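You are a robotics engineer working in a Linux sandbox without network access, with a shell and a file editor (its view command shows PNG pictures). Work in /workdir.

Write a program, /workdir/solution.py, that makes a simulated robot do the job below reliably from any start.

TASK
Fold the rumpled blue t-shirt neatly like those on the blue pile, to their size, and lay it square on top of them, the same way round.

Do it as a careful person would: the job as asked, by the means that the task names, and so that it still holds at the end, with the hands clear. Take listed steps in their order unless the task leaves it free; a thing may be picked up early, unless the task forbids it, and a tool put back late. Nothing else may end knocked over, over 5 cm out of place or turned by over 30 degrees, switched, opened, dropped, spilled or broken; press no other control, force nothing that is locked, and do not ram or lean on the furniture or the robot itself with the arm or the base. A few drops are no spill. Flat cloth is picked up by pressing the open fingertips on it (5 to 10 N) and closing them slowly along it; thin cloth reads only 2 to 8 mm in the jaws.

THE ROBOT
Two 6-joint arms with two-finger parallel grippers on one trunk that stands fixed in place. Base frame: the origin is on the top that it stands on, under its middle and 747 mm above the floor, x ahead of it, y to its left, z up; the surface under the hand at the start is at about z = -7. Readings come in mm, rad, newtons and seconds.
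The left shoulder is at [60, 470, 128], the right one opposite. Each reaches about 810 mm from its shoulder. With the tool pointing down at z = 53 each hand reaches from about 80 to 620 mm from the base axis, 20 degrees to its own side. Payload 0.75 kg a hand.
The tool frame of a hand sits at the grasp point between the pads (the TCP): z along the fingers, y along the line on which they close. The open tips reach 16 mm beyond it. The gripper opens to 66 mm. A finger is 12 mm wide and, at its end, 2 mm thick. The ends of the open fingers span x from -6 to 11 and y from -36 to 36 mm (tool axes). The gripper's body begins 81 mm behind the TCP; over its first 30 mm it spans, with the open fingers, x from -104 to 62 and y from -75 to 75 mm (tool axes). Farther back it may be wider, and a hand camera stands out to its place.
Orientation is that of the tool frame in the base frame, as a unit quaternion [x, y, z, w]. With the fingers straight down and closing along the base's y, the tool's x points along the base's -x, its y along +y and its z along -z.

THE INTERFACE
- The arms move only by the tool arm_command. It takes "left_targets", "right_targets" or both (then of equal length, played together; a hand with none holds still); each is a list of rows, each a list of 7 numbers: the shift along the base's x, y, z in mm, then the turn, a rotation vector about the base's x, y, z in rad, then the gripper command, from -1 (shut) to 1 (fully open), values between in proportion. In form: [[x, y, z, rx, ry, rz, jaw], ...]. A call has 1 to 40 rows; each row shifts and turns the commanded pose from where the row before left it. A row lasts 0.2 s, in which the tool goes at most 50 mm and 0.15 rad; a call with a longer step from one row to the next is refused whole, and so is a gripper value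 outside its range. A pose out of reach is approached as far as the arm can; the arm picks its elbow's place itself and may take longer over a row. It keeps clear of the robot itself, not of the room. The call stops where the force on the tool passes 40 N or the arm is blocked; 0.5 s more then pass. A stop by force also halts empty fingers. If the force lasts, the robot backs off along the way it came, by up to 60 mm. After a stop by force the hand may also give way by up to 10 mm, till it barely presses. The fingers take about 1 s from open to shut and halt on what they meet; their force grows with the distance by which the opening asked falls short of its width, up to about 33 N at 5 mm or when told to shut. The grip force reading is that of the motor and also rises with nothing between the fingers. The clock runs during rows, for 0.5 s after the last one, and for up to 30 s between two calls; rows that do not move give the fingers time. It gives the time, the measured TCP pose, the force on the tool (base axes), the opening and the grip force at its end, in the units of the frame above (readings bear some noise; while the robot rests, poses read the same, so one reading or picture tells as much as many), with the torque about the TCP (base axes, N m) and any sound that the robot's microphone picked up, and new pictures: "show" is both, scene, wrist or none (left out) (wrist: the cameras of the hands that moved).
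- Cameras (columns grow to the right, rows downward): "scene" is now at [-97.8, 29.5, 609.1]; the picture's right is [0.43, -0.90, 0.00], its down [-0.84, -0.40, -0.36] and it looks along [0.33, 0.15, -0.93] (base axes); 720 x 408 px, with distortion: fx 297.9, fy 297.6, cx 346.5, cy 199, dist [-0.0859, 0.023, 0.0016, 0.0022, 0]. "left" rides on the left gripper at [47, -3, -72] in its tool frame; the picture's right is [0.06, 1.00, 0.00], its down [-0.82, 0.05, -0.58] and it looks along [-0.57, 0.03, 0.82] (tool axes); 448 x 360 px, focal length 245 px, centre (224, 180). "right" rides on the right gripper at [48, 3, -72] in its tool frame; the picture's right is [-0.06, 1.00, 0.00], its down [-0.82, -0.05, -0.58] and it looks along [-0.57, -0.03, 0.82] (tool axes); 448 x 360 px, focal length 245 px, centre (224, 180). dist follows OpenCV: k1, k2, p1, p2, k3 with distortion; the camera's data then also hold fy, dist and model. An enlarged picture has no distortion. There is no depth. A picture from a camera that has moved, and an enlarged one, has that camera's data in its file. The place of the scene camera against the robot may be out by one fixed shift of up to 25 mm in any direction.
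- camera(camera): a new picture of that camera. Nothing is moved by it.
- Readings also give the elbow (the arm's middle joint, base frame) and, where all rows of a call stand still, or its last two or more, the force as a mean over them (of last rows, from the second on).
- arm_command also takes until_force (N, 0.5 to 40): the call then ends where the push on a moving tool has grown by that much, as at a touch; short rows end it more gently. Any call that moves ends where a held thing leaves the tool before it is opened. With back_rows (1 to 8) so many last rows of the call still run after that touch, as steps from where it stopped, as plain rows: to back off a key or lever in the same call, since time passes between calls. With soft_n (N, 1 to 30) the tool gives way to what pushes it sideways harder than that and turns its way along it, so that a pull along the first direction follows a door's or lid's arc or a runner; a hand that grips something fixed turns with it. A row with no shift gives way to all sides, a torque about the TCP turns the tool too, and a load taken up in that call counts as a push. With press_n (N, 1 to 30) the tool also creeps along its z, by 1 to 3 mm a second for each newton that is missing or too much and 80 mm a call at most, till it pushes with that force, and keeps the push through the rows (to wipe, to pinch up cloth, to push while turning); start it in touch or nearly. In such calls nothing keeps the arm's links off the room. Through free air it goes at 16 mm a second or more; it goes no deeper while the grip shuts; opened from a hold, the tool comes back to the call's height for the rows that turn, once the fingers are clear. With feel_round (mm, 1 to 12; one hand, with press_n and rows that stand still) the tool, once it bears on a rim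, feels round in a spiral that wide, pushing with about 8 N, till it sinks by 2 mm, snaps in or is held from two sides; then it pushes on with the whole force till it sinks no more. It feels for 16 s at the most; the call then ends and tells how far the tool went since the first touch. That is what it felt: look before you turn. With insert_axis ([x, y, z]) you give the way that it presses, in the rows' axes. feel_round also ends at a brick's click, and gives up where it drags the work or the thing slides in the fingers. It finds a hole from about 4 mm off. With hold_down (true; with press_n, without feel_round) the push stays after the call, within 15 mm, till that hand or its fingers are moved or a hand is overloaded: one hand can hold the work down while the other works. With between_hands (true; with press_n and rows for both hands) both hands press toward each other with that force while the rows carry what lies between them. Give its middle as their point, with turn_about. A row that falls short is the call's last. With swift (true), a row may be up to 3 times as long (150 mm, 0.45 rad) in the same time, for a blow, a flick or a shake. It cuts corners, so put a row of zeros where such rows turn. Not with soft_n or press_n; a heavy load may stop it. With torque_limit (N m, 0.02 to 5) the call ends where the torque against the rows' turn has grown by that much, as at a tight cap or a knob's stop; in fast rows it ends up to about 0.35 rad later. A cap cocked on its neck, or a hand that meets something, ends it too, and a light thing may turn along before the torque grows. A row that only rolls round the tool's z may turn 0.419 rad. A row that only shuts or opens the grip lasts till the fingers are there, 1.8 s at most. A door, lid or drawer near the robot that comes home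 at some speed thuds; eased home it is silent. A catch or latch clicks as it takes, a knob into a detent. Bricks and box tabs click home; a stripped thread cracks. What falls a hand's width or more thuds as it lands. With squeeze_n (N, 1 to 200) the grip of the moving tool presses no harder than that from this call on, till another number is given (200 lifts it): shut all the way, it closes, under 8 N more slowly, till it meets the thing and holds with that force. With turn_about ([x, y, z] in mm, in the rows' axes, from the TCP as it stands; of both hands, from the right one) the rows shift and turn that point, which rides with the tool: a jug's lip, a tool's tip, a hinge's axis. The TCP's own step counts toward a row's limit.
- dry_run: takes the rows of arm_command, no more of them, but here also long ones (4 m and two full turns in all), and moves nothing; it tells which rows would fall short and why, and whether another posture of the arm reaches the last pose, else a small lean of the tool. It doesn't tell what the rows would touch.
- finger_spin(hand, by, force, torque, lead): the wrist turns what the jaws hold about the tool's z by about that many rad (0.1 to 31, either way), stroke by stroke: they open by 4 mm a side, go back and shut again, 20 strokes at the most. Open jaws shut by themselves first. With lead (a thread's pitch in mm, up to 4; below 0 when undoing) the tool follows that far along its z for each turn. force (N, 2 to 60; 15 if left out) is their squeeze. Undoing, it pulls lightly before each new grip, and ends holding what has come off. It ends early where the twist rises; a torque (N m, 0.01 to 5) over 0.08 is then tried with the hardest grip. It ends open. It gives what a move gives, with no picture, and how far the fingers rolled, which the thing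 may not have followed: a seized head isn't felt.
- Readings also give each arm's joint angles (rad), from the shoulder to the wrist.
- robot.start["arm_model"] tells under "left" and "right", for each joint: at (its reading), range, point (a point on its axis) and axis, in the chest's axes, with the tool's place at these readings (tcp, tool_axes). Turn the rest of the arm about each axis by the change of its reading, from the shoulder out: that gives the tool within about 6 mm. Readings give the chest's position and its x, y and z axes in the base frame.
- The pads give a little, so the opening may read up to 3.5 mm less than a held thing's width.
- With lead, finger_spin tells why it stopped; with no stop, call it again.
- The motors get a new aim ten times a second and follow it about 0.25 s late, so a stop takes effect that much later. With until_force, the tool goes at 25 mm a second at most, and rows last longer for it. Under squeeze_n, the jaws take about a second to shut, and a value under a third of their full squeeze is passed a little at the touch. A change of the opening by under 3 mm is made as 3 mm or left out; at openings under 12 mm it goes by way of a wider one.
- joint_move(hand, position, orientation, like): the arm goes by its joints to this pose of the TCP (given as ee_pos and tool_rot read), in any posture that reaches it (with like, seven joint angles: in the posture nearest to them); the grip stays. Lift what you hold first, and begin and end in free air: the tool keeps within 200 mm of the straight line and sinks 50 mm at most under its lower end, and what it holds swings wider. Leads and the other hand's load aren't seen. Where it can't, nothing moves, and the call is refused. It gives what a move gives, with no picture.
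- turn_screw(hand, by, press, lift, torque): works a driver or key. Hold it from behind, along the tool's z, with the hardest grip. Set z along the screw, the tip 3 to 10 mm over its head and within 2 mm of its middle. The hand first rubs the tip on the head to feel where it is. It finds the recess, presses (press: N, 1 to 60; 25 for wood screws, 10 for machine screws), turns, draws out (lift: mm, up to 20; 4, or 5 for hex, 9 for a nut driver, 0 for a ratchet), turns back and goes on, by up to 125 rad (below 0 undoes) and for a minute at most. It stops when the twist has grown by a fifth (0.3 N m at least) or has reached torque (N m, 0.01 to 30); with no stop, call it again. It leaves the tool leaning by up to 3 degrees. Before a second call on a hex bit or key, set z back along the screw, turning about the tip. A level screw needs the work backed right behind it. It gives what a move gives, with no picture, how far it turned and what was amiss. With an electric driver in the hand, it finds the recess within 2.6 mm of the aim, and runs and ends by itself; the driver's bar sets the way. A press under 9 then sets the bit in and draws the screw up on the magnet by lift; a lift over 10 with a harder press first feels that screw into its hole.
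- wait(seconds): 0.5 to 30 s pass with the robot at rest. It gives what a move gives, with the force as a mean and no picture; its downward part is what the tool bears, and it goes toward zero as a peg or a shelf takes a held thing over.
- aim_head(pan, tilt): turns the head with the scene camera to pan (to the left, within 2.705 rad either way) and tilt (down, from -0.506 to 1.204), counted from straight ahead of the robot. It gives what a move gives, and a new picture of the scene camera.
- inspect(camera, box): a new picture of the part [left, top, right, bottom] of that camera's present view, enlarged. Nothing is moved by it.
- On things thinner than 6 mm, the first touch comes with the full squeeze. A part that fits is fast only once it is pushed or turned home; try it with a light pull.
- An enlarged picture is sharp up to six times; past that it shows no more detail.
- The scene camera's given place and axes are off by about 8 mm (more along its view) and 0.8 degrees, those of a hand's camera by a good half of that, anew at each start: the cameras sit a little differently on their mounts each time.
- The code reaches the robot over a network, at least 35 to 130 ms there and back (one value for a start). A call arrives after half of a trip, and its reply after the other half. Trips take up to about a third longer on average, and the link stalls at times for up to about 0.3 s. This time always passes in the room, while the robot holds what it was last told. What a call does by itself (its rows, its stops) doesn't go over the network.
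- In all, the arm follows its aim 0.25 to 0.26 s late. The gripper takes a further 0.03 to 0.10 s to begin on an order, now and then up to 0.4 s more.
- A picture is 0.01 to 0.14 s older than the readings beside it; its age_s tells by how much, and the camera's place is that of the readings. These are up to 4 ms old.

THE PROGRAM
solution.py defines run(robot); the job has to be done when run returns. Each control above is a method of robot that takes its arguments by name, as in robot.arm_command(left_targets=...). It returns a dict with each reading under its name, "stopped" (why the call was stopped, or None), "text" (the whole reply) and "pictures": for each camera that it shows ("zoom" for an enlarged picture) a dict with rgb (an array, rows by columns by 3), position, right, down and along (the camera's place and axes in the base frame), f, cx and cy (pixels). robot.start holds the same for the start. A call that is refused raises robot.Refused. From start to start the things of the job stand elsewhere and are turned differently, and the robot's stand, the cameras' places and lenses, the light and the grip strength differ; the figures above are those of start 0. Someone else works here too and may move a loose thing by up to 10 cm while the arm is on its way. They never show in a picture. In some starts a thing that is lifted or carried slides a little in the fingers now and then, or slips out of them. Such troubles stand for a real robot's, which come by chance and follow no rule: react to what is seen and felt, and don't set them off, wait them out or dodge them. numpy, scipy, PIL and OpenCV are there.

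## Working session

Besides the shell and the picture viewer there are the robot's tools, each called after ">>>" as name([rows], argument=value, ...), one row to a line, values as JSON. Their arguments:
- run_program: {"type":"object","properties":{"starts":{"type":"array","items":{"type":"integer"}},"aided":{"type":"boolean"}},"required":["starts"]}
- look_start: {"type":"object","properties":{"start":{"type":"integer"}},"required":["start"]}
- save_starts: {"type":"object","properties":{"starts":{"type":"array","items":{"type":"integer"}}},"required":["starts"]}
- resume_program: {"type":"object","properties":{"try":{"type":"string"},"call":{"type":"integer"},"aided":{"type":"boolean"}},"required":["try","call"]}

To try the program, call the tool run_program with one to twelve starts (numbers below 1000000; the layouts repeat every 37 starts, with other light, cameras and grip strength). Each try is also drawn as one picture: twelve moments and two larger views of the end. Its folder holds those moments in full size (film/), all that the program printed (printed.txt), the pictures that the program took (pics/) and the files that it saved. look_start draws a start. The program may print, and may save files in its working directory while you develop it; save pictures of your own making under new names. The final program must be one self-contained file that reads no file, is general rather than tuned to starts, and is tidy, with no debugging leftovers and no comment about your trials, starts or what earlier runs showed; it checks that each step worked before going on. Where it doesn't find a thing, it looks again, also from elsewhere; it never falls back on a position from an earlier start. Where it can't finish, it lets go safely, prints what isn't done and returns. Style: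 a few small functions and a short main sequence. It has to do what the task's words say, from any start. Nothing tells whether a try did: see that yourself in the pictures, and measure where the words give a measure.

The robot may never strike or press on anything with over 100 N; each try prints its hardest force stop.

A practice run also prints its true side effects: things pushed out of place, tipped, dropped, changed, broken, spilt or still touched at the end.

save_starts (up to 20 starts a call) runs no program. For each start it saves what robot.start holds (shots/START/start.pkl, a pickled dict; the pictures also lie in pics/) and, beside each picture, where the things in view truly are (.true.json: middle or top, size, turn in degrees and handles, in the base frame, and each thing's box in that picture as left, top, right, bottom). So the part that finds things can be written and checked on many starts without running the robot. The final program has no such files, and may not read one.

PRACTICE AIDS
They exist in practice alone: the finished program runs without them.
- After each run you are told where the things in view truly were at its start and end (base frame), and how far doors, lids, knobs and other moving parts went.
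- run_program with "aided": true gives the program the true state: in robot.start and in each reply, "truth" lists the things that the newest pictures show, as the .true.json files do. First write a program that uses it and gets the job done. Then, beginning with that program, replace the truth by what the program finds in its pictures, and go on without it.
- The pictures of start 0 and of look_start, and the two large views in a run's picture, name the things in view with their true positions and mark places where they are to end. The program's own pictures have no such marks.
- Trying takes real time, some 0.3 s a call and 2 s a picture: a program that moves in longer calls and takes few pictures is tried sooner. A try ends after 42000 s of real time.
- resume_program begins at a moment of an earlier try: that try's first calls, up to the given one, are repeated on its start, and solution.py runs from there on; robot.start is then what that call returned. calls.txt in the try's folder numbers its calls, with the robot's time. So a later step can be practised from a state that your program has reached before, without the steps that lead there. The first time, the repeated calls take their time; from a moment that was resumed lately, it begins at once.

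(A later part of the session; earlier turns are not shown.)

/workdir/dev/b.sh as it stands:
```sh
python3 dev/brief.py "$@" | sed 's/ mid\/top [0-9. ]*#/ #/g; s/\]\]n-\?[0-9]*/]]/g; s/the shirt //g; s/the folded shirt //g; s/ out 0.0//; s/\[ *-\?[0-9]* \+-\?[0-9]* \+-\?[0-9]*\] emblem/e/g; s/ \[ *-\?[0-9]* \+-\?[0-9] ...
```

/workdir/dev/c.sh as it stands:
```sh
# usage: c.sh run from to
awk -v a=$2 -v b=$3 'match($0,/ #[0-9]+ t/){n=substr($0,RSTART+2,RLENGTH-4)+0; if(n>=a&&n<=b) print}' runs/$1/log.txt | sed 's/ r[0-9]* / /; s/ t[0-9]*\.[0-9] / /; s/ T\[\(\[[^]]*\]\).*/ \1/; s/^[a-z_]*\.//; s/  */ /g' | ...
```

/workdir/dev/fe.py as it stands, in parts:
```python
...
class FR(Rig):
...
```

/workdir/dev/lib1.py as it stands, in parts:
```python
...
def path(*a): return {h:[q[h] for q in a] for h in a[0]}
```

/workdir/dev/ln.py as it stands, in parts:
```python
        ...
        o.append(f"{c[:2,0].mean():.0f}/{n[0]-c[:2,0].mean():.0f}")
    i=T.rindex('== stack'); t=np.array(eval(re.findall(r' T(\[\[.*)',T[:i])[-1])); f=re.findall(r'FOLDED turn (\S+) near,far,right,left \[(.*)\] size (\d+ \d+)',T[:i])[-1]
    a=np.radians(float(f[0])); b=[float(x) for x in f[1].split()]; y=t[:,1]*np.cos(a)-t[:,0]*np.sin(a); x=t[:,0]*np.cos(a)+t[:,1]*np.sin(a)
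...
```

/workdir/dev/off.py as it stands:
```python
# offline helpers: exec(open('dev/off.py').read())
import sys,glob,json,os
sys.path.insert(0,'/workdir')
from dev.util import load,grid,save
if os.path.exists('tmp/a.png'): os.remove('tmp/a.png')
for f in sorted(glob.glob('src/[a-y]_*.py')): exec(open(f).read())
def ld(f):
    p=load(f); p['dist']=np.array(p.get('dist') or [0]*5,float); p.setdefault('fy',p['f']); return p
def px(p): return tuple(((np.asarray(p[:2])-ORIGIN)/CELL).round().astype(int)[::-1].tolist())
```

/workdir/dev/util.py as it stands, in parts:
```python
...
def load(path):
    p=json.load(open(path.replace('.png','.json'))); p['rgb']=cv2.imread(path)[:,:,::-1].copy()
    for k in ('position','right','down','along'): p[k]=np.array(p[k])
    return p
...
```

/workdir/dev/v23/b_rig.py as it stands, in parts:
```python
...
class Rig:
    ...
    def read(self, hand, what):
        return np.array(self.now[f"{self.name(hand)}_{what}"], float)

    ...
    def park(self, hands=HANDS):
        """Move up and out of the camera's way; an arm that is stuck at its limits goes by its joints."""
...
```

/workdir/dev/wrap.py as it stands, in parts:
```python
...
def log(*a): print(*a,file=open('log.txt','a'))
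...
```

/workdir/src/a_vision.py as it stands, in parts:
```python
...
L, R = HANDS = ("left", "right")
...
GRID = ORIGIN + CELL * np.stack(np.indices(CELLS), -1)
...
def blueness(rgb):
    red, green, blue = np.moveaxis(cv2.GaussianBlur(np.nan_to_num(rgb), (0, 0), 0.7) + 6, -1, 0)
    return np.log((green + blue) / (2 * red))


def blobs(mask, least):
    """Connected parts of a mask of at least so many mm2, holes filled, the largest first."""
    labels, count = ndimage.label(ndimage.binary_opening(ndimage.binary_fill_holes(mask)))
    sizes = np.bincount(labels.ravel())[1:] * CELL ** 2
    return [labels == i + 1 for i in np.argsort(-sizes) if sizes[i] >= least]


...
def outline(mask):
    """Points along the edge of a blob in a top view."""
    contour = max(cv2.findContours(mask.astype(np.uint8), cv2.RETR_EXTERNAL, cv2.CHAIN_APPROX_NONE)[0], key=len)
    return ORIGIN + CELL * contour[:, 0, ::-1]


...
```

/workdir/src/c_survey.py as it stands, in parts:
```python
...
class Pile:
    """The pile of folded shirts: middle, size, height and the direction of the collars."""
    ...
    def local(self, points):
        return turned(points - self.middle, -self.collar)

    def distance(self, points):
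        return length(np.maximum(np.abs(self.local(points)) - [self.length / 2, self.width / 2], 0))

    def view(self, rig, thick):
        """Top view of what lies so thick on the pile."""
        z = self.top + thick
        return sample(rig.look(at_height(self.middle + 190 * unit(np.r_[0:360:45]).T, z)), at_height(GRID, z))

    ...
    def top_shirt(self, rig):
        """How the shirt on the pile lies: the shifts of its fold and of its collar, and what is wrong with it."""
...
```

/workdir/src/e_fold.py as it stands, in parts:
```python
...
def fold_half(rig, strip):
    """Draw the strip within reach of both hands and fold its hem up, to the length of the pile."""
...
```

View /workdir/tmp/a.png

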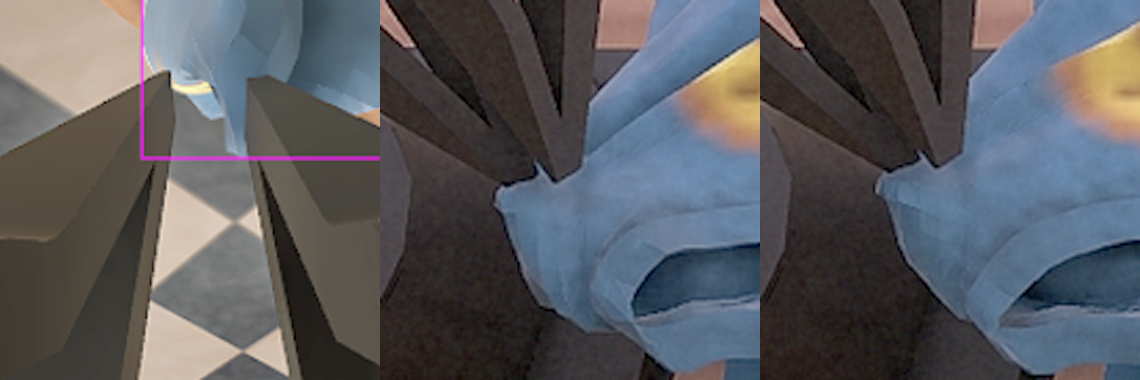

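```bash
cd /workdir && cat > dev/lat2.py <<'E'
import glob,re,sys,numpy as np
rows={0:[],1:[]}
for d in sorted(sum([glob.glob('runs/'+x) for x in sys.argv[1:]],[])):
    s=open(d+'/log.txt').read(); M=int('survey -1' in s)
    for part in s.split('== stack')[1:]:
        part=part.split('SETBACK')[0]
        ms=list(re.finditer(r'OFFSET \[([^]]*)\] emblem \S+ \[([^]]*)\][^\n]*\nTRUEP c (\[.*?\]) corners (\[\[.*?\]\])[^\n]*\n(TOP)?',part))
        if not any(m[5] for m in ms) or all(m[5] for m in ms): continue
        def v(m):
            c=eval(m[3]); co=np.array(eval(m[4])); co=co[np.argsort(co[:,0])]; o=np.array(m[1].split(),float); e=np.array(m[2].split(),float); sl=.5*(e[1]-o[1]+o[2])
            f=co[:2,1].mean(); return [f,2*c[1]-f,o[1]-.3*sl,e[1]+sl,c[0],e[0]]
        a=v([m for m in ms if not m[5]][-1]); b=v([m for m in ms if m[5]][0]); z=v(ms[-1])
        if abs(z[1])>60 or '268' in d or '368' in d: continue
        rows[M].append(a+b+z)
        if M: print(d[14:],*[np.int32(np.round(x)) for x in (a,b,z)])
np.set_printoptions(linewidth=200,suppress=True)
print('cols: true fold, true collar, print fold, print collar, c along, print along')
for M in rows:
    r=np.array(rows[M]); print(M,len(r)); print(r.mean(0).round().reshape(3,-1).tolist()); print(r.std(0).round().reshape(3,-1).tolist())
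    for k in (6,12): print(' slope/corr fold',np.polyfit(r[:,k+2],r[:,k],1).round(2),np.corrcoef(r[:,k+2],r[:,k])[0,1].round(2),'collar',np.polyfit(r[:,k+3],r[:,k+1],1).round(2),np.corrcoef(r[:,k+3],r[:,k+1])[0,1].round(2))
E
python3 dev/lat2.py '067_*' '068_*' '069_*' '070_*' '071_*'
```

```text
259 [ 11   1  13  10 -17  -6] [ 10   6  11   4 -16  -2] [  6   2  -1 -10 -15  -2]
274 [ 15   1  20  15 -14   5] [ 16  10  20  27 -16   3] [ -2  -6  -6  -9 -15   8]
300 [ 34  -8  14  -1 -15   2] [ 36 -24  11 -26 -13   6] [ 34 -14   4  -4 -11   8]
303 [-18   0 -14   6 -13   1] [-21 -11 -17  -6 -14   3] [-20  -8  -9   0 -13   4]
320 [  2   2  13  13 -16   8] [  1 -23   6 -16 -11  16] [  1 -21   5 -12 -12  16]
333 [ 18  -4  24  -4 -12 -15] [ 21  13  26  16 -10 -14] [14 14  8 -2 -2 -1]
337 [ 35   5  24   2 -19  -3] [ 34  -6  24 -18 -15   1] [ 33   1   9  -6 -15   2]
340 [ -5  -5  -4   5 -13 -12] [ -5   3  -6  10 -11   1] [ -5  -3  -5   2 -10   3]
357 [-10 -34   7  -8 -12  12] [ 12 -16  24   0 -15   2] [-10 -34  -5 -20 -12   3]
360 [  0 -32  15  -2 -23  13] [  0 -26   2  -8 -24   2] [  0 -32   3 -14 -23   3]
cols: true fold, true collar, print fold, print collar, c along, print along
0 44
[[-1.0, 6.0, -11.0, -9.0, -11.0, -10.0], [-2.0, 6.0, -9.0, -6.0, -5.0, 6.0], [0.0, 10.0, -2.0, 1.0, -4.0, 10.0]]
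[[11.0, 9.0, 13.0, 7.0, 7.0, 6.0], [12.0, 16.0, 12.0, 13.0, 8.0, 6.0], [8.0, 14.0, 6.0, 6.0, 7.0, 6.0]]
 slope/corr fold [0.82 4.89] 0.88 collar [ 0.84 10.74] 0.69
 slope/corr fold [0.92 2.53] 0.74 collar [1.26 7.97] 0.51
1 10
[[8.0, -7.0, 11.0, 4.0, -15.0, 0.0], [10.0, -7.0, 10.0, -2.0, -14.0, 2.0], [5.0, -10.0, 0.0, -7.0, -13.0, 4.0]]
[[17.0, 13.0, 11.0, 7.0, 3.0, 9.0], [17.0, 14.0, 13.0, 16.0, 4.0, 7.0], [16.0, 15.0, 6.0, 6.0, 5.0, 5.0]]
 slope/corr fold [0.99 0.26] 0.8 collar [ 0.73 -6.03] 0.82
 slope/corr fold [2.11 4.39] 0.78 collar [1.63 1.92] 0.72
```

```bash
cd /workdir
cat > dev/sil0.py <<'E'
# cache the cloth masks of all looks at the stacked shirt, with the truth
import sys; sys.path.insert(0,'/workdir'); __name__='x'
exec(open('dev/fe.py').read())
out=[]
for d in sorted(sum([glob.glob('runs/'+x) for x in sys.argv[1:]],[])):
    s=open(d+'/log.txt').read()
    c=[int(l.split()[0].strip(':.')) for l in open(d+'/calls.txt') if 'inspect' in l]; fs=sorted(glob.glob(d+'/pics/*_zoom.png'))
    if len(c)!=len(fs): continue
    F=dict(zip(c,fs)); st=pickle.load(open(d+'/state.pkl','rb')); rig=FR(st)
    for m in re.finditer(r'(fold_half.park.move) #(\d+)[^\n]*\n(?:PILE[^\n]*\n)?FOLDED[^\n]*size (\d+) (\d+)|(\S+) #(\d+)[^\n]*\nOFFSET[^\n]*\nTRUEP c (\[.*?\]) corners (\[\[.*?\]\])[^\n]*\nTOP',s):
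        if m[1]:
            if int(m[2])+2 not in F: continue
            rig.f=F[int(m[2])+2]; rig.pile=P=Pile(rig,st['pile']['top']); W,Ln=int(m[3]),int(m[4]); k=0
            bare=P.local(outline(blobs((blueness(P.view(rig,26))>rig.blue)&(P.distance(GRID)<30),4000)[0]))
        else:
            rig.f=F[int(m[6])+1]; v=P.view(rig,26); cl=(blueness(v)>rig.blue)&(P.distance(GRID)<90); co=np.array(eval(m[8])); co=co[np.argsort(co[:,0])]
            out.append(dict(run=d[5:8]+':'+d[14:],n=int(m[6]),k=k,final='park' in m[5],W=W,L=Ln,collar=P.collar,mid=P.middle,pw=P.width,pl=P.length,pts=P.local(GRID[blobs(cl,4000)[0]]).astype(np.float32),bare=bare,ends=P.top_shirt(rig)[0],c=eval(m[7]),co=co)); k+=1
pickle.dump(out,open('tmp/sil.pkl','wb')); print(len(out))
E
python3 dev/sil0.py '067_*' '068_*' '069_*' '070_*' '071_*'
cat > dev/sil1.py <<'E'
import pickle,numpy as np
np.set_printoptions(linewidth=200,suppress=True)
D=pickle.load(open('tmp/sil.pkl','rb')); R={0:[],1:[]}
for d in D:
    if abs(d['c'][1])>60 or '368' in d['run']: continue
    o=np.sign(np.cos(np.radians(d['collar']))); M=int(o>0)   # o*v points away from the camera
    def side(p,u): return np.percentile([ (o*p[np.abs(p[:,0]-x)<3,1]).max() for x in range(u-18,u+19,6)],50)-94.5
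    try: sf,sc,bf,bc=side(d['pts'],-70),side(d['pts'],40),side(d['bare'],-70),side(d['bare'],40)
    except ValueError: continue
    f=o*d['co'][:2,1].mean(); c=o*d['c'][1]
    R[M].append([sf,sc,bf,bc,*(o*d['ends'][:,1]),d['W']-175,f,c,d['final']])
    if M and d['final']: print(d['run'],np.int32(np.round(R[M][-1][:9])))
for M in R:
    r=np.array(R[M]); print('M',M,len(r),'mean',r.mean(0).round(1),'sd',r.std(0).round(1))
    def fit(n,X,y):
        X=np.c_[X,np.ones(len(y))]; b=np.linalg.lstsq(X,y,rcond=None)[0]; print('  ',n,b.round(2),'res',(y-X@b).std().round(1))
    fit('fold~sil',r[:,[0]],r[:,7]); fit('fold~print',r[:,[4]],r[:,7]); fit('fold~sil,print,W',r[:,[0,4,6]],r[:,7])
    fit('c~sils',r[:,[0,1]],r[:,8]); fit('c~prints',r[:,[4,5]],r[:,8]); fit('c~all',r[:,[0,1,4,5,6]],r[:,8])
E
python3 dev/sil1.py; for s in 071_start357 071_start360 069_start337 069_start340 068_start320 069_start333; do echo $s $(sed -n '/== fold_half/,$p' runs/$s/log.txt | grep "FOLDED\|lift.pinch.grip" | sed 's/ T\[.*//; s/near,far,right,left//; s/lift.pinch.grip #[0-9]* t[0-9.]* r[0-9]*//; s/ t[0-9]* F\[[^]]*\]//g'); done
```

```text
226
067:259 [ -3  -8 -23 -22   4  -5   2   6   4]
067:268 [-16  -8 -25 -24 -41 -29   9 -20 -15]
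067:274 [-12  -3 -22 -20  -2  -5   1  -2  -4]
068:300 [ 17   5 -21 -19   8  -1  17  34  10]
068:303 [-14 -16 -22 -20  -4   2  14 -20 -14]
068:320 [ -4 -30 -25 -24   9  -8   2   1 -10]
069:333 [ -6   1 -27 -22  15   1  -3  14  14]
069:337 [ 14  13 -21 -18  12  -1  14  33  17]
069:340 [ -6  -4 -23 -21  -2   7  11  -5  -4]
M 0 148 mean [ -8.4  -8.3 -26.4 -21.    1.1  -4.3   2.8   1.2  -3.8   0.2] sd [ 8.8 11.8  2.7  2.6 10.4  9.6  7.4 10.7  8.7  0.4]
   fold~sil [0.73 7.32] res 8.5
   fold~print [0.87 0.2 ] res 5.8
   fold~sil,print,W [-0.13  0.94  0.11 -1.26] res 5.7
   c~sils [0.41 0.24 1.69] res 6.3
   c~prints [ 0.29  0.39 -2.39] res 6.5
   c~all [ 0.18  0.24  0.18  0.18 -0.08  0.53] res 5.9
M 1 57 mean [ -2.5 -10.4 -23.8 -21.7   2.8  -5.5   7.1   4.6  -3.2   0.2] sd [14.7 12.2  2.1  2.2 19.5 10.1  6.5 19.3 12.6  0.4]
   fold~sil [1.23 7.76] res 6.8
   fold~print [0.75 2.51] res 12.6
   fold~sil,print,W [ 1.17  0.12 -0.35  9.77] res 5.8
   c~sils [0.47 0.48 3.05] res 5.3
   c~prints [ 0.34  0.23 -2.86] res 9.6
   c~all [ 0.46  0.56  0.05  0.13 -0.54  8.11] res 3.2
071_start357 FOLDED turn -8.7 [202. 377. -89. 136.] size 175 225 0.91 |l [222,-63,3] h-98 g7.6 |r [348,-74,0] h-141 g8.0
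071_start360 FOLDED turn -10.1 [207. 389. -71. 152.] size 182 223 0.91 |l [223,-48,0] h-100 g7.4 |r [357,-65,-1] h-141 g8.5
069_start337 FOLDED turn -6.0 [ 191. 379. -131. 98.] size 189 229 0.87 |l [208,-89,9] h-96 g9.6 |r [344,-96,1] h-143 g7.8
069_start340 FOLDED turn -3.9 [ 187. 373. -121. 96.] size 186 217 0.88 |l [205,-72,11] h-94 g7.2 |r [335,-77,2] h-140 g7.8
068_start320 FOLDED turn -5.6 [210. 387. -94. 138.] size 177 232 0.91 |l [235,-40,5] h-95 g7.1 |r [355,-43,2] h-140 g8.2
069_start333 FOLDED turn -2.3 [ 206. 378. -132. 76.] size 172 208 0.89 |l [228,-79,8] h-92 g7.6 |r [348,-75,5] h-141 g8.7
```

```bash
cd /workdir && cat >> dev/sil1.py <<'E'
print('--- finals only, both')
r=np.array([x for M in R for x in R[M] if x[9]]); print(len(r))
fit('fold~sil',r[:,[0]],r[:,7]); fit('fold~print',r[:,[4]],r[:,7]); fit('fold~sil,print,W',r[:,[0,4,6]],r[:,7]); fit('c~sils',r[:,[0,1]],r[:,8]); fit('c~sils,W',r[:,[0,1,6]],r[:,8]); fit('c~prints',r[:,[4,5]],r[:,8]); fit('c~all',r[:,[0,1,4,5,6]],r[:,8])
print('sil mean/sd',r[:,:2].mean(0).round(1),r[:,:2].std(0).round(1))
for M in R:
    q=np.array([np.subtract(R[M][i-1],x)[:2] for i,x in enumerate(R[M]) if x[9]]); print('between-final',M,np.int32(q.T).tolist())
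E
python3 dev/sil1.py | sed -n '/---/,$p'
```

```text
--- finals only, both
42
   fold~sil [0.77 8.19] res 9.2
   fold~print [0.86 2.43] res 8.0
   fold~sil,print,W [ 0.47  0.64 -0.1   6.55] res 7.3
   c~sils [0.44 0.26 2.88] res 6.9
   c~sils,W [ 0.55  0.31 -0.34  5.41] res 6.5
   c~prints [0.29 0.55 0.49] res 7.2
   c~all [ 0.26  0.35  0.32  0.06 -0.22  3.44] res 5.9
sil mean/sd [-8.5 -8.2] [ 8.9 12.1]
between-final 0 [[0, 0, 0, 0, 0, 0, 0, 0, 0, 0, 1, 0, 0, 0, 0, 0, 0, 0, 0, -1, 0, 0, 0, 0, 0, 1, 0, -2, 0, 0, 4, -2, 0], [0, 0, 0, 0, 0, 0, 0, 0, 0, 0, 1, 0, 0, 0, 0, 0, 0, 0, 0, -3, 0, 0, -2, 0, 0, 2, 0, 0, 0, 0, 6, 2, 0]]
between-final 1 [[0, 3, 0, 1, 0, 0, 0, 0, 0], [0, 2, 0, 0, 0, 0, 0, -3, 0]]
```

```bash
cd /workdir && sed -i "s/if M and d\['final'\]: print/if not M and d['final']: print/" dev/sil1.py && python3 dev/sil1.py | sed -n '1,/^M 0/p' | tr -s ' ' | awk '{printf "%s%s", $0, (NR%2?"   ":"\n")}' | cut -c1-120; grep -n -B6 "'TRUEP" dev/wrap.py | cut -c1-260 | tail -9
```

```text
067:254 [-13 -19 -24 -19 1 -11 3 -4 -17]   067:276 [-13 -18 -23 -18 -1 -12 -8 0 -13]
067:280 [-17 -9 -29 -22 -5 -4 -15 -6 -3]   067:281 [-20 -20 -26 -18 -3 -6 -8 -6 -12]
067:284 [ -6 -8 -26 -20 -6 -7 -6 -2 2]   067:287 [ 2 -3 -21 -18 5 -5 -1 12 3]
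067:290 [-19 -23 -32 -25 2 -12 4 17 -5]   067:293 [ -9 -5 -26 -20 -2 -11 9 1 -9]
068:297 [ 0 -14 -27 -24 1 -10 -2 4 0]   068:299 [-13 -13 -27 -21 -1 -5 -8 -1 -6]
068:302 [ 13 23 -25 -19 20 13 19 12 18]   068:306 [-13 -1 -29 -25 -4 -7 6 0 1]
068:308 [-18 -20 -25 -21 -7 -10 7 -4 2]   068:331 [-11 -12 -27 -21 -6 -10 13 -4 -14]
068:332 [ -4 0 -29 -22 -3 0 5 2 -4]   069:335 [-17 -12 -26 -21 -7 -9 -7 -4 -3]
069:338 [ 0 11 -30 -25 -1 4 5 2 8]   069:339 [ 2 16 -22 -18 -10 1 19 -12 3]
069:341 [-15 -4 -23 -17 0 -6 -5 2 -5]   069:352 [ -7 6 -25 -20 3 -8 17 6 0]
070:343 [-14 -16 -26 -24 -5 -5 6 -16 -19]   070:344 [ -6 -9 -25 -18 3 -6 3 2 -6]
070:344 [-13 -10 -27 -19 3 -5 3 10 -8]   070:345 [ -9 -33 -27 -23 3 -12 -1 14 0]
070:345 [-17 -24 -33 -27 7 -1 3 16 9]   070:347 [-21 -21 -28 -23 -14 -22 2 -14 -21]
070:347 [-13 -4 -30 -24 -2 -3 -4 -7 2]   070:348 [-20 -22 -29 -24 -18 -14 0 -15 -19]
070:349 [ -7 6 -26 -22 3 1 0 9 8]   070:350 [ -4 -16 -22 -17 8 -5 3 6 -7]
070:354 [-17 -17 -31 -24 4 -8 -7 4 -1]   070:355 [ -6 0 -26 -19 -11 -11 12 0 0]
070:356 [ -4 -1 -24 -19 4 -2 8 2 -8]   M 0 148 mean [ -8.4 -8.3 -26.4 -21. 1.1 -4.3 2.8 1.2 -3.8 0.2] sd [ 8.8 11.8 2.7 
91-Folded.sighted=_s
92-def _true(rig):
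93-    T=_last.get('truth') or []; s=[t for t in T if 'own_corners' in t]; p=_top.get(1)
94-    if s and p:
95-        s=s[0]; a=p['yaw']+90; a+=180*(abs(wrap(a*rig.mirror[1]-rig.pile.collar))>90)
96-        f=lambda v:(turned(np.array(v)[...,:2]-p['centre'][:2],-a)*[1,rig.mirror[1]]).round().astype(int).tolist()
97:        log('TRUEP c',f(s['centre']),'corners',f(s['corners']),'neck',f(s['neck']),'mid/top',s['centre'][2]-p['centre'][2]-10,s['top_z']-p['centre'][2]-10,'open',s.get('lies_open')); _last['full']=s
```

```bash
cd /workdir && ls && wc -l src/*.py && cat src/e_fold.py
```

```text
dev
pics
runs
shots
solution.py
src
start0
tmp
  209 src/a_vision.py
  317 src/b_rig.py
   95 src/c_survey.py
   47 src/c_z_pattern.py
  208 src/d_unfold.py
  253 src/e_fold.py
   26 src/z_main.py
 1155 total


# ---------------------------------------------------------------- folding and stacking

FREE = np.array([240, 20])  # where both wrists have the most play


class Folded:
    """The partly folded shirt, in a frame that is turned with it: its outline and its bounds."""

    def __init__(self, rig, thick):
        _, mask = shirt_view(rig, thick)
        points, edge = GRID[mask], outline(mask)
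        _, size, tilt = cv2.minAreaRect(edge.astype(np.float32))
        self.fill = area(mask) / np.prod(size)
        if self.fill > 0.84:
            turn = wrap(tilt, 90)
        else:
            turns = np.r_[-30:30:0.5]
            ahead = edge @ unit(turns)
            turn = turns[np.exp(-((ahead - np.percentile(ahead, 92, axis=0)) / 5) ** 2).sum(0).argmax()]
        self.turn, self.points, self.edge = turn, turned(points, -turn), turned(edge, -turn)
        (self.near, self.right), (self.far, self.left) = np.percentile(self.points, [1, 99], axis=0) + [[-2], [2]]
        self.right = self.edge[:, 1].min()

    def checked(self, *size):
        """Make sure that it is a neat rectangle of about this width and length."""
        if self.fill < 0.82 or np.abs(np.subtract(size, [self.far - self.near, self.left - self.right])).max() > 22:
            raise Setback("a fold did not come out neat")
        return self

    def place(self, x, y):
        return turned([x, y], self.turn)

    def sides(self, y):
        """Where the near and the far side lie around a y."""
        return np.percentile(self.points[np.abs(self.points[:, 1] - y) < 35, 0], [1, 99]) + [-2, 2]

    def corners(self, end, depth):
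        """Points near the far and the near corner of the left (1) or the right (-1) end, so far in from that end."""
        near, far = self.sides(self.left - 30 if end > 0 else self.right + 55)
        return np.array([[x, end * (max(end * self.edge[np.abs(self.edge[:, 0] - x) < 5, 1]) - depth)]
                         for x in (far - 15, near + 17)])

    def gripped(self, grips):
        return turned([grips[h][0] for h in HANDS], -self.turn)

    def sighted(self, rig, guess):
        """How far the collar end has been drawn; dark places are the arms and count neither way."""
        end = self.points[self.points[:, 1] < self.right + 150]
        around = self.place(*(guess + [end[:, 0].mean(), self.right])) + 170 * unit(np.r_[0:360:45]).T
        view = sample(rig.look(at_height(around, 0)), at_height(GRID, rig.table + 6))
        cloth, red = blueness(view) > rig.blue, np.nan_to_num(view[..., 0])
        votes = np.where(cloth, 1.0, -1.0 * (red > 0.5 * np.percentile(red[red > 0], 80)))
        votes *= (turned(GRID, -self.turn)[..., 1] < self.right + guess[1] + 65) & (rig.room(GRID) > 5)
        shifts = guess + np.mgrid[-45:46:3, -45:46:3].reshape(2, -1).T
        cells = (turned(end + shifts[:, None], self.turn) - ORIGIN) / CELL
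        scores = ndimage.map_coordinates(votes, cells.T, order=1).sum(0)
        return shifts[np.argmax(scores - 0.03 * length(shifts - guess) ** 2)]


def carried(grips, shifts, heights, lean=0, toward=0):
    """The stage with the hands shifted from their grips, and their fingers leaning toward a direction."""
    shifts, heights = np.broadcast_to(shifts, (2, 2)), np.broadcast_to(heights, 2)
    return {h: ([*(grips[h][0] + v), z], grips[h][1], lean * unit(toward - grips[h][1])[1])
            for h, v, z in zip(HANDS, shifts, heights)}


def fold_side(rig):
    """Fold the near side in, by its sleeve and its corner of the hem, to the width of the pile."""
    shirt = Folded(rig, 8)
    tips = np.array([shirt.edge[np.argmax(shirt.edge @ [-1, 1])] - [0, 16],
                     shirt.edge[np.argmax(shirt.edge @ [-1, -0.4])] + [4, 2]])
    grips = rig.pinch({h: nip(rig, h, shirt.place(*tip), shirt.turn + 180) for h, tip in zip(HANDS, tips)}, EDGE)
    tips = shirt.gripped(grips)
    droop = np.clip(tips[1, 1] - (shirt.right + NECK[1] - SLEEVE[1] - 5), 0, 25)
    grips[R] = grips[R][0] - shirt.place(0, droop), grips[R][1] + 0.4 * droop
    widths = rig.pile.width - np.array([22, 8])
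    back = np.clip(28 - rig.room(shirt.place(shirt.far, -100)), 0, 30)
    ways = 2 * ([shirt.sides(y)[1] - x for x, y in tips] - widths) - [35, 38]

    def stage(part):
        return carried(grips, np.outer(part * ways - back, unit(shirt.turn)),
                       rig.table + 14 + (15 + 0.3 * ways) * np.sin(np.pi * part), 30 * part, shirt.turn + 180)
    rig.move(stage(0), step=15)
    rig.move(*map(stage, np.linspace(0.2, 1, 5)), step=25)
    now = Folded(rig, 8)
    ways += np.clip(2 * ([np.ptp(now.sides(y)) for y in (now.left - 30, now.right + 100)] - widths), 0, 60)
    rig.move(stage(1), step=15)
    rig.withdraw()
    return Folded(rig, 10).checked(rig.pile.width - 14, NECK[1] - 8)


def fold_half(rig, strip):
    """Draw the strip within reach of both hands and fold its hem up, to the length of the pile."""
    rig.pitch[R] = 30
    grips = rig.pinch({h: (p, rig.stance(h, p, [strip.turn]), strip.turn - 90)
                       for h, p in zip(HANDS, turned(strip.corners(1, 4), strip.turn))}, EDGE)
    short = np.clip(2 * rig.pile.length - NECK[1] + 36, 58, 66)
    across, along = [strip.sides(strip.right + short).mean(), strip.right + short] - strip.gripped(grips).mean(0)
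    draw = min(rig.pile.side - 30, 70) - strip.place(strip.near, strip.right + rig.pile.length)[1]
    shift = np.array([-10, max(draw, 0)])

    def stage(y, z, x=0):
        return carried(grips, strip.place(*(shift + [across + x, y])), rig.table + z)
    rig.move(carried(grips, strip.place(0, -45), rig.table + 110), stage(-60, 150, 10), step=25)
    rig.pitch[R] = 12
    rig.move(stage(0.52 * along, 150, 15), stage(0.68 * along, 135, 20), step=25)
    shift = strip.sighted(rig, shift)
    rig.pitch[R] = 30
    rig.move(stage(0.82 * along, 100), stage(0.95 * along, 45), step=25)
    rig.settle(stage(along, 26))
    rig.release(HANDS, dict.fromkeys(HANDS, [*strip.place(0, -38), 3]))
    rig.park()
    return Folded(rig, 16).checked(rig.pile.width - 10, rig.pile.length)


class Packet:
    """The folded shirt, carried by both sides near its collar.

    Facing is the direction in which its collar would point if it lay face down, and depth is the distance
    from the hands to its fold.
    """

    def __init__(self, rig, shirt):
        self.length = shirt.left - shirt.right
        line = shirt.right + np.clip(2 * self.length - NECK[1] + 34, 62, 90)  # far enough down to catch the hem
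        near, far = shirt.sides(line + 10)
        self.rig, self.pile, self.place = rig, rig.pile, shirt.place((near + far) / 2, line)
        self.width, self.depth, self.facing = far - near, shirt.left - line, shirt.turn - 90
        self.swing = wrap(self.pile.collar + 180 - self.facing)
        self.sense = np.sign(self.swing)
        self.twist = {L: 0, R: 180 - 180 * self.sense}

    def outward(self, hand):
        return self.facing + 90 * self.sense * OUT[hand]

    def grips(self, place, span):
        points = {h: place + span / 2 * unit(self.outward(h)) for h in HANDS}
        return {h: (p, np.clip(self.facing + self.twist[h], *(bearing(h, p) + np.r_[-158, 166])), self.outward(h) + 180)
                for h, p in points.items()}

    def stage(self, place, z, lean, span=None):
        """The hands part only a little in each move, so that the soft joints do not tear the shirt out of them."""
        span = span or min(self.width - 42, self.rig.span() + 7)
        out = self.grips(place, span)[R][0] - SHOULDER[R][:2]
        place = place - out * max(1 - (838 - 0.39 * z) / length(out), 0)
        return {h: ([*point, z], heading, *(lean * unit(inward - heading)[::-1]))
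                for h, (point, heading, inward) in self.grips(place, span).items()}

    def lift(self):
        """Pick it up, going toward its fold till it hangs free, and swing it into line with the pile."""
        self.rig.pitch = {L: 20, R: 0}
        self.rig.pinch(self.grips(self.place, self.width - 35), ALL_LAYERS)
        span = self.rig.span() - 8
        way = [self.stage(self.place - back * unit(self.facing), self.rig.table + z, lean, span)
               for back, z, lean in ((30, 80, 10), (70, 190, 15))]
        for _ in range(2):
            self.facing += self.swing / 2
            way.append(self.stage(FREE, self.pile.top + self.depth + 30, 25, span))
        self.rig.move(*way, step=30)

    def turn_over(self):
        """With the fingers leaning at each other, half a turn of both hands brings them round to the front."""
        way = []
        for part in (0, 1, 1, 1, 1):
            self.twist = {h: self.twist[h] - 45 * part * self.sense * OUT[h] for h in HANDS}
            way.append(self.stage(FREE, self.pile.top + self.depth + 30, 50, self.rig.span()))
        self.rig.move(*way)
        self.rig.leeway = 12
        if min(self.rig.read(h, "finger_gap") for h in HANDS) < 3.3:
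            raise Setback("some layers slipped out of the fingers")

    def lay(self):
        """Set its fold down on the pile and lay the rest down from there, a little short of its place."""
        def above(back, z):
            place = self.place - back * (self.depth * unit(self.pile.collar) + 8 * unit(self.outward(L)))
            return self.stage(place, self.pile.top + z * self.depth, 45)
        self.place = self.pile.middle + (self.depth - self.length / 2 - 22) * unit(self.pile.collar)
        self.rig.move(above(1.0, 1.22), step=25)
        self.rig.move(above(1.0, 0.93), step=12)
        self.rig.move(above(0.7, 0.82), above(0.45, 0.63), above(0.22, 0.38), step=20)
        self.rig.settle(above(0, 0.14))

    def align(self):
        """Draw it into place by its lettering. It is only pulled, as pushing would crease it."""
        for part in (0.5, 0.7, 1):
            offset = self.pile.offset(self.rig, self.pile.view(self.rig, 28))
            if offset is None:
                break
            short = (self.length - self.pile.length) / 2 + 1 - offset[0]
            self.place = self.place + max(part * short, -4) * unit(self.pile.collar)
            self.rig.settle(self.stage(self.place, self.pile.top + 26, 45, self.rig.span()))

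    def let_go(self):
        """Slip the fingers out sideways; they rise a little first, as an arm sags when it begins to draw back."""
        self.rig.grip(HANDS, 32)
        places = {h: self.rig.tip(h)[:2] for h in HANDS}
        for out, up, step in ((0, 37, 12), (12, 40, 12), (32, 48, 12), (32, 90, 45)):
            self.rig.follow([{h: (at_height(p + out * unit(self.outward(h)), self.pile.top + up), self.rig.rot(h))
                              for h, p in places.items()}], step)
        self.rig.leeway = 0

    def stroke(self, ahead, span, spread, shift=(0, 0)):
        """Press it down on both sides, so far ahead of the pile's middle, to spread it out and to shift it.

        The right arm presses harder than the left, and gets the shorter stroke. Near the collar a hand that
        would be pushed fingers first stays up, as it could get caught.
        """
        rig, shift = self.rig, turned(np.subtract(shift, [0, 0.3 * spread]), self.pile.collar)
        place = self.pile.middle + ahead * unit(self.pile.collar) - shift
        ways = {h: spread * unit(self.outward(h)) + shift for h in HANDS}
        hands = [h for h in HANDS if ahead < 0 or ways[h] @ unit(self.outward(h)) > -3]
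        above, down = (self.stage(place, self.pile.top + z, 38, span) for z in (75, 28))
        rig.opening = dict.fromkeys(HANDS, 12)
        rig.move(above)
        rig.settle(above | {h: down[h] for h in hands})
        rig.touch(hands, 12, 2)
        rig.play({h: [[*ways[h] / 4, 0, 0, 0, 0]] * 4 for h in hands}, press_n=2, insert_axis=[0, 0, -1])
        rig.shift(dict.fromkeys(hands, [0, 0, 70]))
        rig.move(self.stage(self.place + 20 * unit(self.outward(R)), self.pile.top + 85, 38, 220))

    def tidy(self):
        """Stroke it smooth, and draw the end that is more out of place square; it is never pushed together."""
        self.stroke(48, 94, 19)
        for ahead, spread in ((70, 12), (60, 4), (60, 3), (60, 3), (60, 3)):
            (fold, collar), faults = self.pile.top_shirt(self.rig)
            if spread < 10 and {"is creased", "does not show its print"} & set(faults):
                self.stroke(15, 128, 15)
            elif spread > 10 or abs(collar[1]) > max(abs(fold[1]), 9) or collar[0] < -12:
                self.stroke(ahead, 114, spread, np.clip(-collar - [3, 0], [0, -22], 22))
            elif abs(fold[1]) > 9 or fold[0] > 12:
                self.stroke(-65, 100, spread, np.clip(-fold + [3, 0], -22, [0, 22]))
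            else:
                break


def stack(rig, shirt):
    """Turn the folded shirt over and lay it square on the pile."""
    rig.pile = Pile(rig, rig.pile.top)
    packet = Packet(rig, shirt)
    packet.lift()
    packet.turn_over()
    packet.lay()
    packet.align()
    packet.let_go()
    with suppress(Setback):
        packet.tidy()
    rig.park()
    if not rig.pile.covered(rig):
        raise Setback("the shirt has not stayed on the pile")
    for fault in rig.pile.top_shirt(rig)[1]:
        raise Setback(f"the folded shirt {fault}")
```

```bash
cd /workdir && cat src/z_main.py src/c_survey.py
```

```text
# ---------------------------------------------------------------- the job

ATTEMPTS = 12


def run(robot):
    rig = Rig(robot)
    for _ in range(ATTEMPTS):
        try:
            if rig.pile is None:
                survey(rig)
            open_out(rig)
            strip = fold_side(rig)
            stack(rig, fold_half(rig, strip))
            return print("The shirt lies folded on the pile.")
        except (Setback, robot.Refused) as trouble:
            print(f"Setback: {trouble}.")
        if rig.now["time"] > PATIENCE:
            break
    try:
        rig.clear()
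    except (Setback, robot.Refused) as trouble:
        print(f"The hands could not be cleared: {trouble}.")
    print("Not done: the shirt does not lie neatly folded on the pile.")


# ---------------------------------------------------------------- finding things

LETTERS = np.array([-77, 0])  # the lettering's place on a folded shirt, from its middle toward its collar


class Pile:
    """The pile of folded shirts: middle, size, height and the direction of the collars."""

    def __init__(self, rig, top):
        for cam in rig.search(rig.look(at_height([[x, y] for x in (-120, rig.edge[0]) for y in (0, 460)], top / 2))):
            views = [sample(cam, at_height(GRID, z)) for z in (rig.table + 5, top)]
            (self.shadow, _), (upper, spot) = [printed_blob(view, rig.blue) for view in views]
            if area(spot) > 1200:
                break
        else:
            raise Setback("the pile is not in sight")
        middle, size, turn = cv2.minAreaRect(outline(self.shadow & upper).astype(np.float32))
        turn += 90 * (size[0] < size[1])
        self.middle, self.width, self.length, self.top = np.array(middle), min(size) + 12, max(size) + 16, top
        self.collar = wrap(turn + 180 * ((GRID[spot].mean(0) - middle) @ unit(turn) > 0))
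        self.side = cv2.boxPoints((middle, (self.length, self.width), turn))[:, 1].min()
        white = self.local(GRID[lettering(views[1], rig.blue) > 0]) - LETTERS
        self.letters, self.emblem = white[(np.abs(white) < [24, 62]).all(1)], GRID[spot]
        self.bounds = ndimage.binary_dilation(upper, iterations=10) | (self.distance(GRID) < 22)

    def local(self, points):
        return turned(points - self.middle, -self.collar)

    def distance(self, points):
        return length(np.maximum(np.abs(self.local(points)) - [self.length / 2, self.width / 2], 0))

    def view(self, rig, thick):
        """Top view of what lies so thick on the pile."""
        z = self.top + thick
        return sample(rig.look(at_height(self.middle + 190 * unit(np.r_[0:360:45]).T, z)), at_height(GRID, z))

    def covered(self, rig):
        """Whether something lies on the pile."""
        offset = self.offset(rig, self.view(rig, 0))
        return offset is None or length(offset) > 5

    def offset(self, rig, view):
        """How the lettering in a view lies against that of the pile: toward the collar, across, and turned."""
        votes = cv2.GaussianBlur(lettering(view, rig.blue), (0, 0), 1) - (self.distance(GRID) > 30)
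        match, *place, turn = best_fit(votes, self.letters, self.collar + np.r_[-30:31:2])
        return np.r_[self.local(place) - LETTERS, turn - self.collar] if match > 0.15 else None

    def top_shirt(self, rig):
        """How the shirt on the pile lies: the shifts of its fold and of its collar, and what is wrong with it."""
        view = self.view(rig, 26)
        cloth, offset = (blueness(view) > rig.blue) & (self.distance(GRID) < 90), self.offset(rig, view)
        spot = emblem(view, cloth | (length(GRID - self.middle) < 80))
        if offset is None or spot.sum() < 0.3 * len(self.emblem):
            return np.zeros((2, 2)), ["does not show its print"]
        shift = turned(GRID[spot].mean(0) - self.emblem.mean(0), -self.collar)
        slant = 0.5 * (shift[1] - offset[1] + offset[2])
        ends = np.array([offset[:2] - [0, 0.3 * slant], shift + [0, slant]]) + [-4, 4]
        faults = {"is creased": spot.sum() < 0.81 * len(self.emblem), "sticks out": blobs(cloth & ~self.bounds, 200),
                  "is turned": abs(slant) > 8, "is off the pile": (np.abs(ends) > [18, 16]).any()}
        return ends, [fault for fault, found in faults.items() if found]


def shirt_view(rig, thick=4):
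    """Top view of the work area and the mask of the loose shirt in it."""
    window = [[x, y] for x in (-90, min(rig.edge[0] + 20, 520)) for y in (-440, 260)]
    for cam in rig.search(rig.look(at_height(window, 0))):
        view = sample(cam, at_height(GRID, rig.table + 4))
        cloth = np.minimum(blueness(view), blueness(sample(cam, at_height(GRID, rig.table + thick)))) > rig.blue
        found = blobs(cloth & ~ndimage.binary_dilation(rig.pile.shadow, iterations=3), 4000)
        if found:
            return view, found[0]
    raise Lost("the shirt is not in sight")


def survey(rig):
    """Calibrate the camera, choose the work frame, and find the table and the pile."""
    rig.park()
    rig.mirror[1], rig.error = 1, np.zeros(6)
    rig.error = mounting_error(rig.aim(0.0))
    for cam in rig.search(rig.camera(rig.scene)):
        view = sample(cam, at_height(GRID, rig.table))
        rig.blue = 0.55 * np.median(np.r_[blueness(view)[blueness(view) > 0.33], 0.6])
        _, spot = printed_blob(view, rig.blue)
        if spot.any():
            break
    else:
        raise Setback("the pile is not in sight")
    rig.mirror[1] = np.sign(GRID[spot][:, 1].mean())
    rig.edge = far_edge(sample(rig.camera(rig.scene), at_height(GRID, rig.table)))
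    pile = Pile(rig, rig.table + 60)
    top = rig.press({L: (pile.middle, bearing(L, pile.middle), 0)}, 20, 3, pile.top + 6)
    rig.park([L])
    rig.pile = Pile(rig, top)
```

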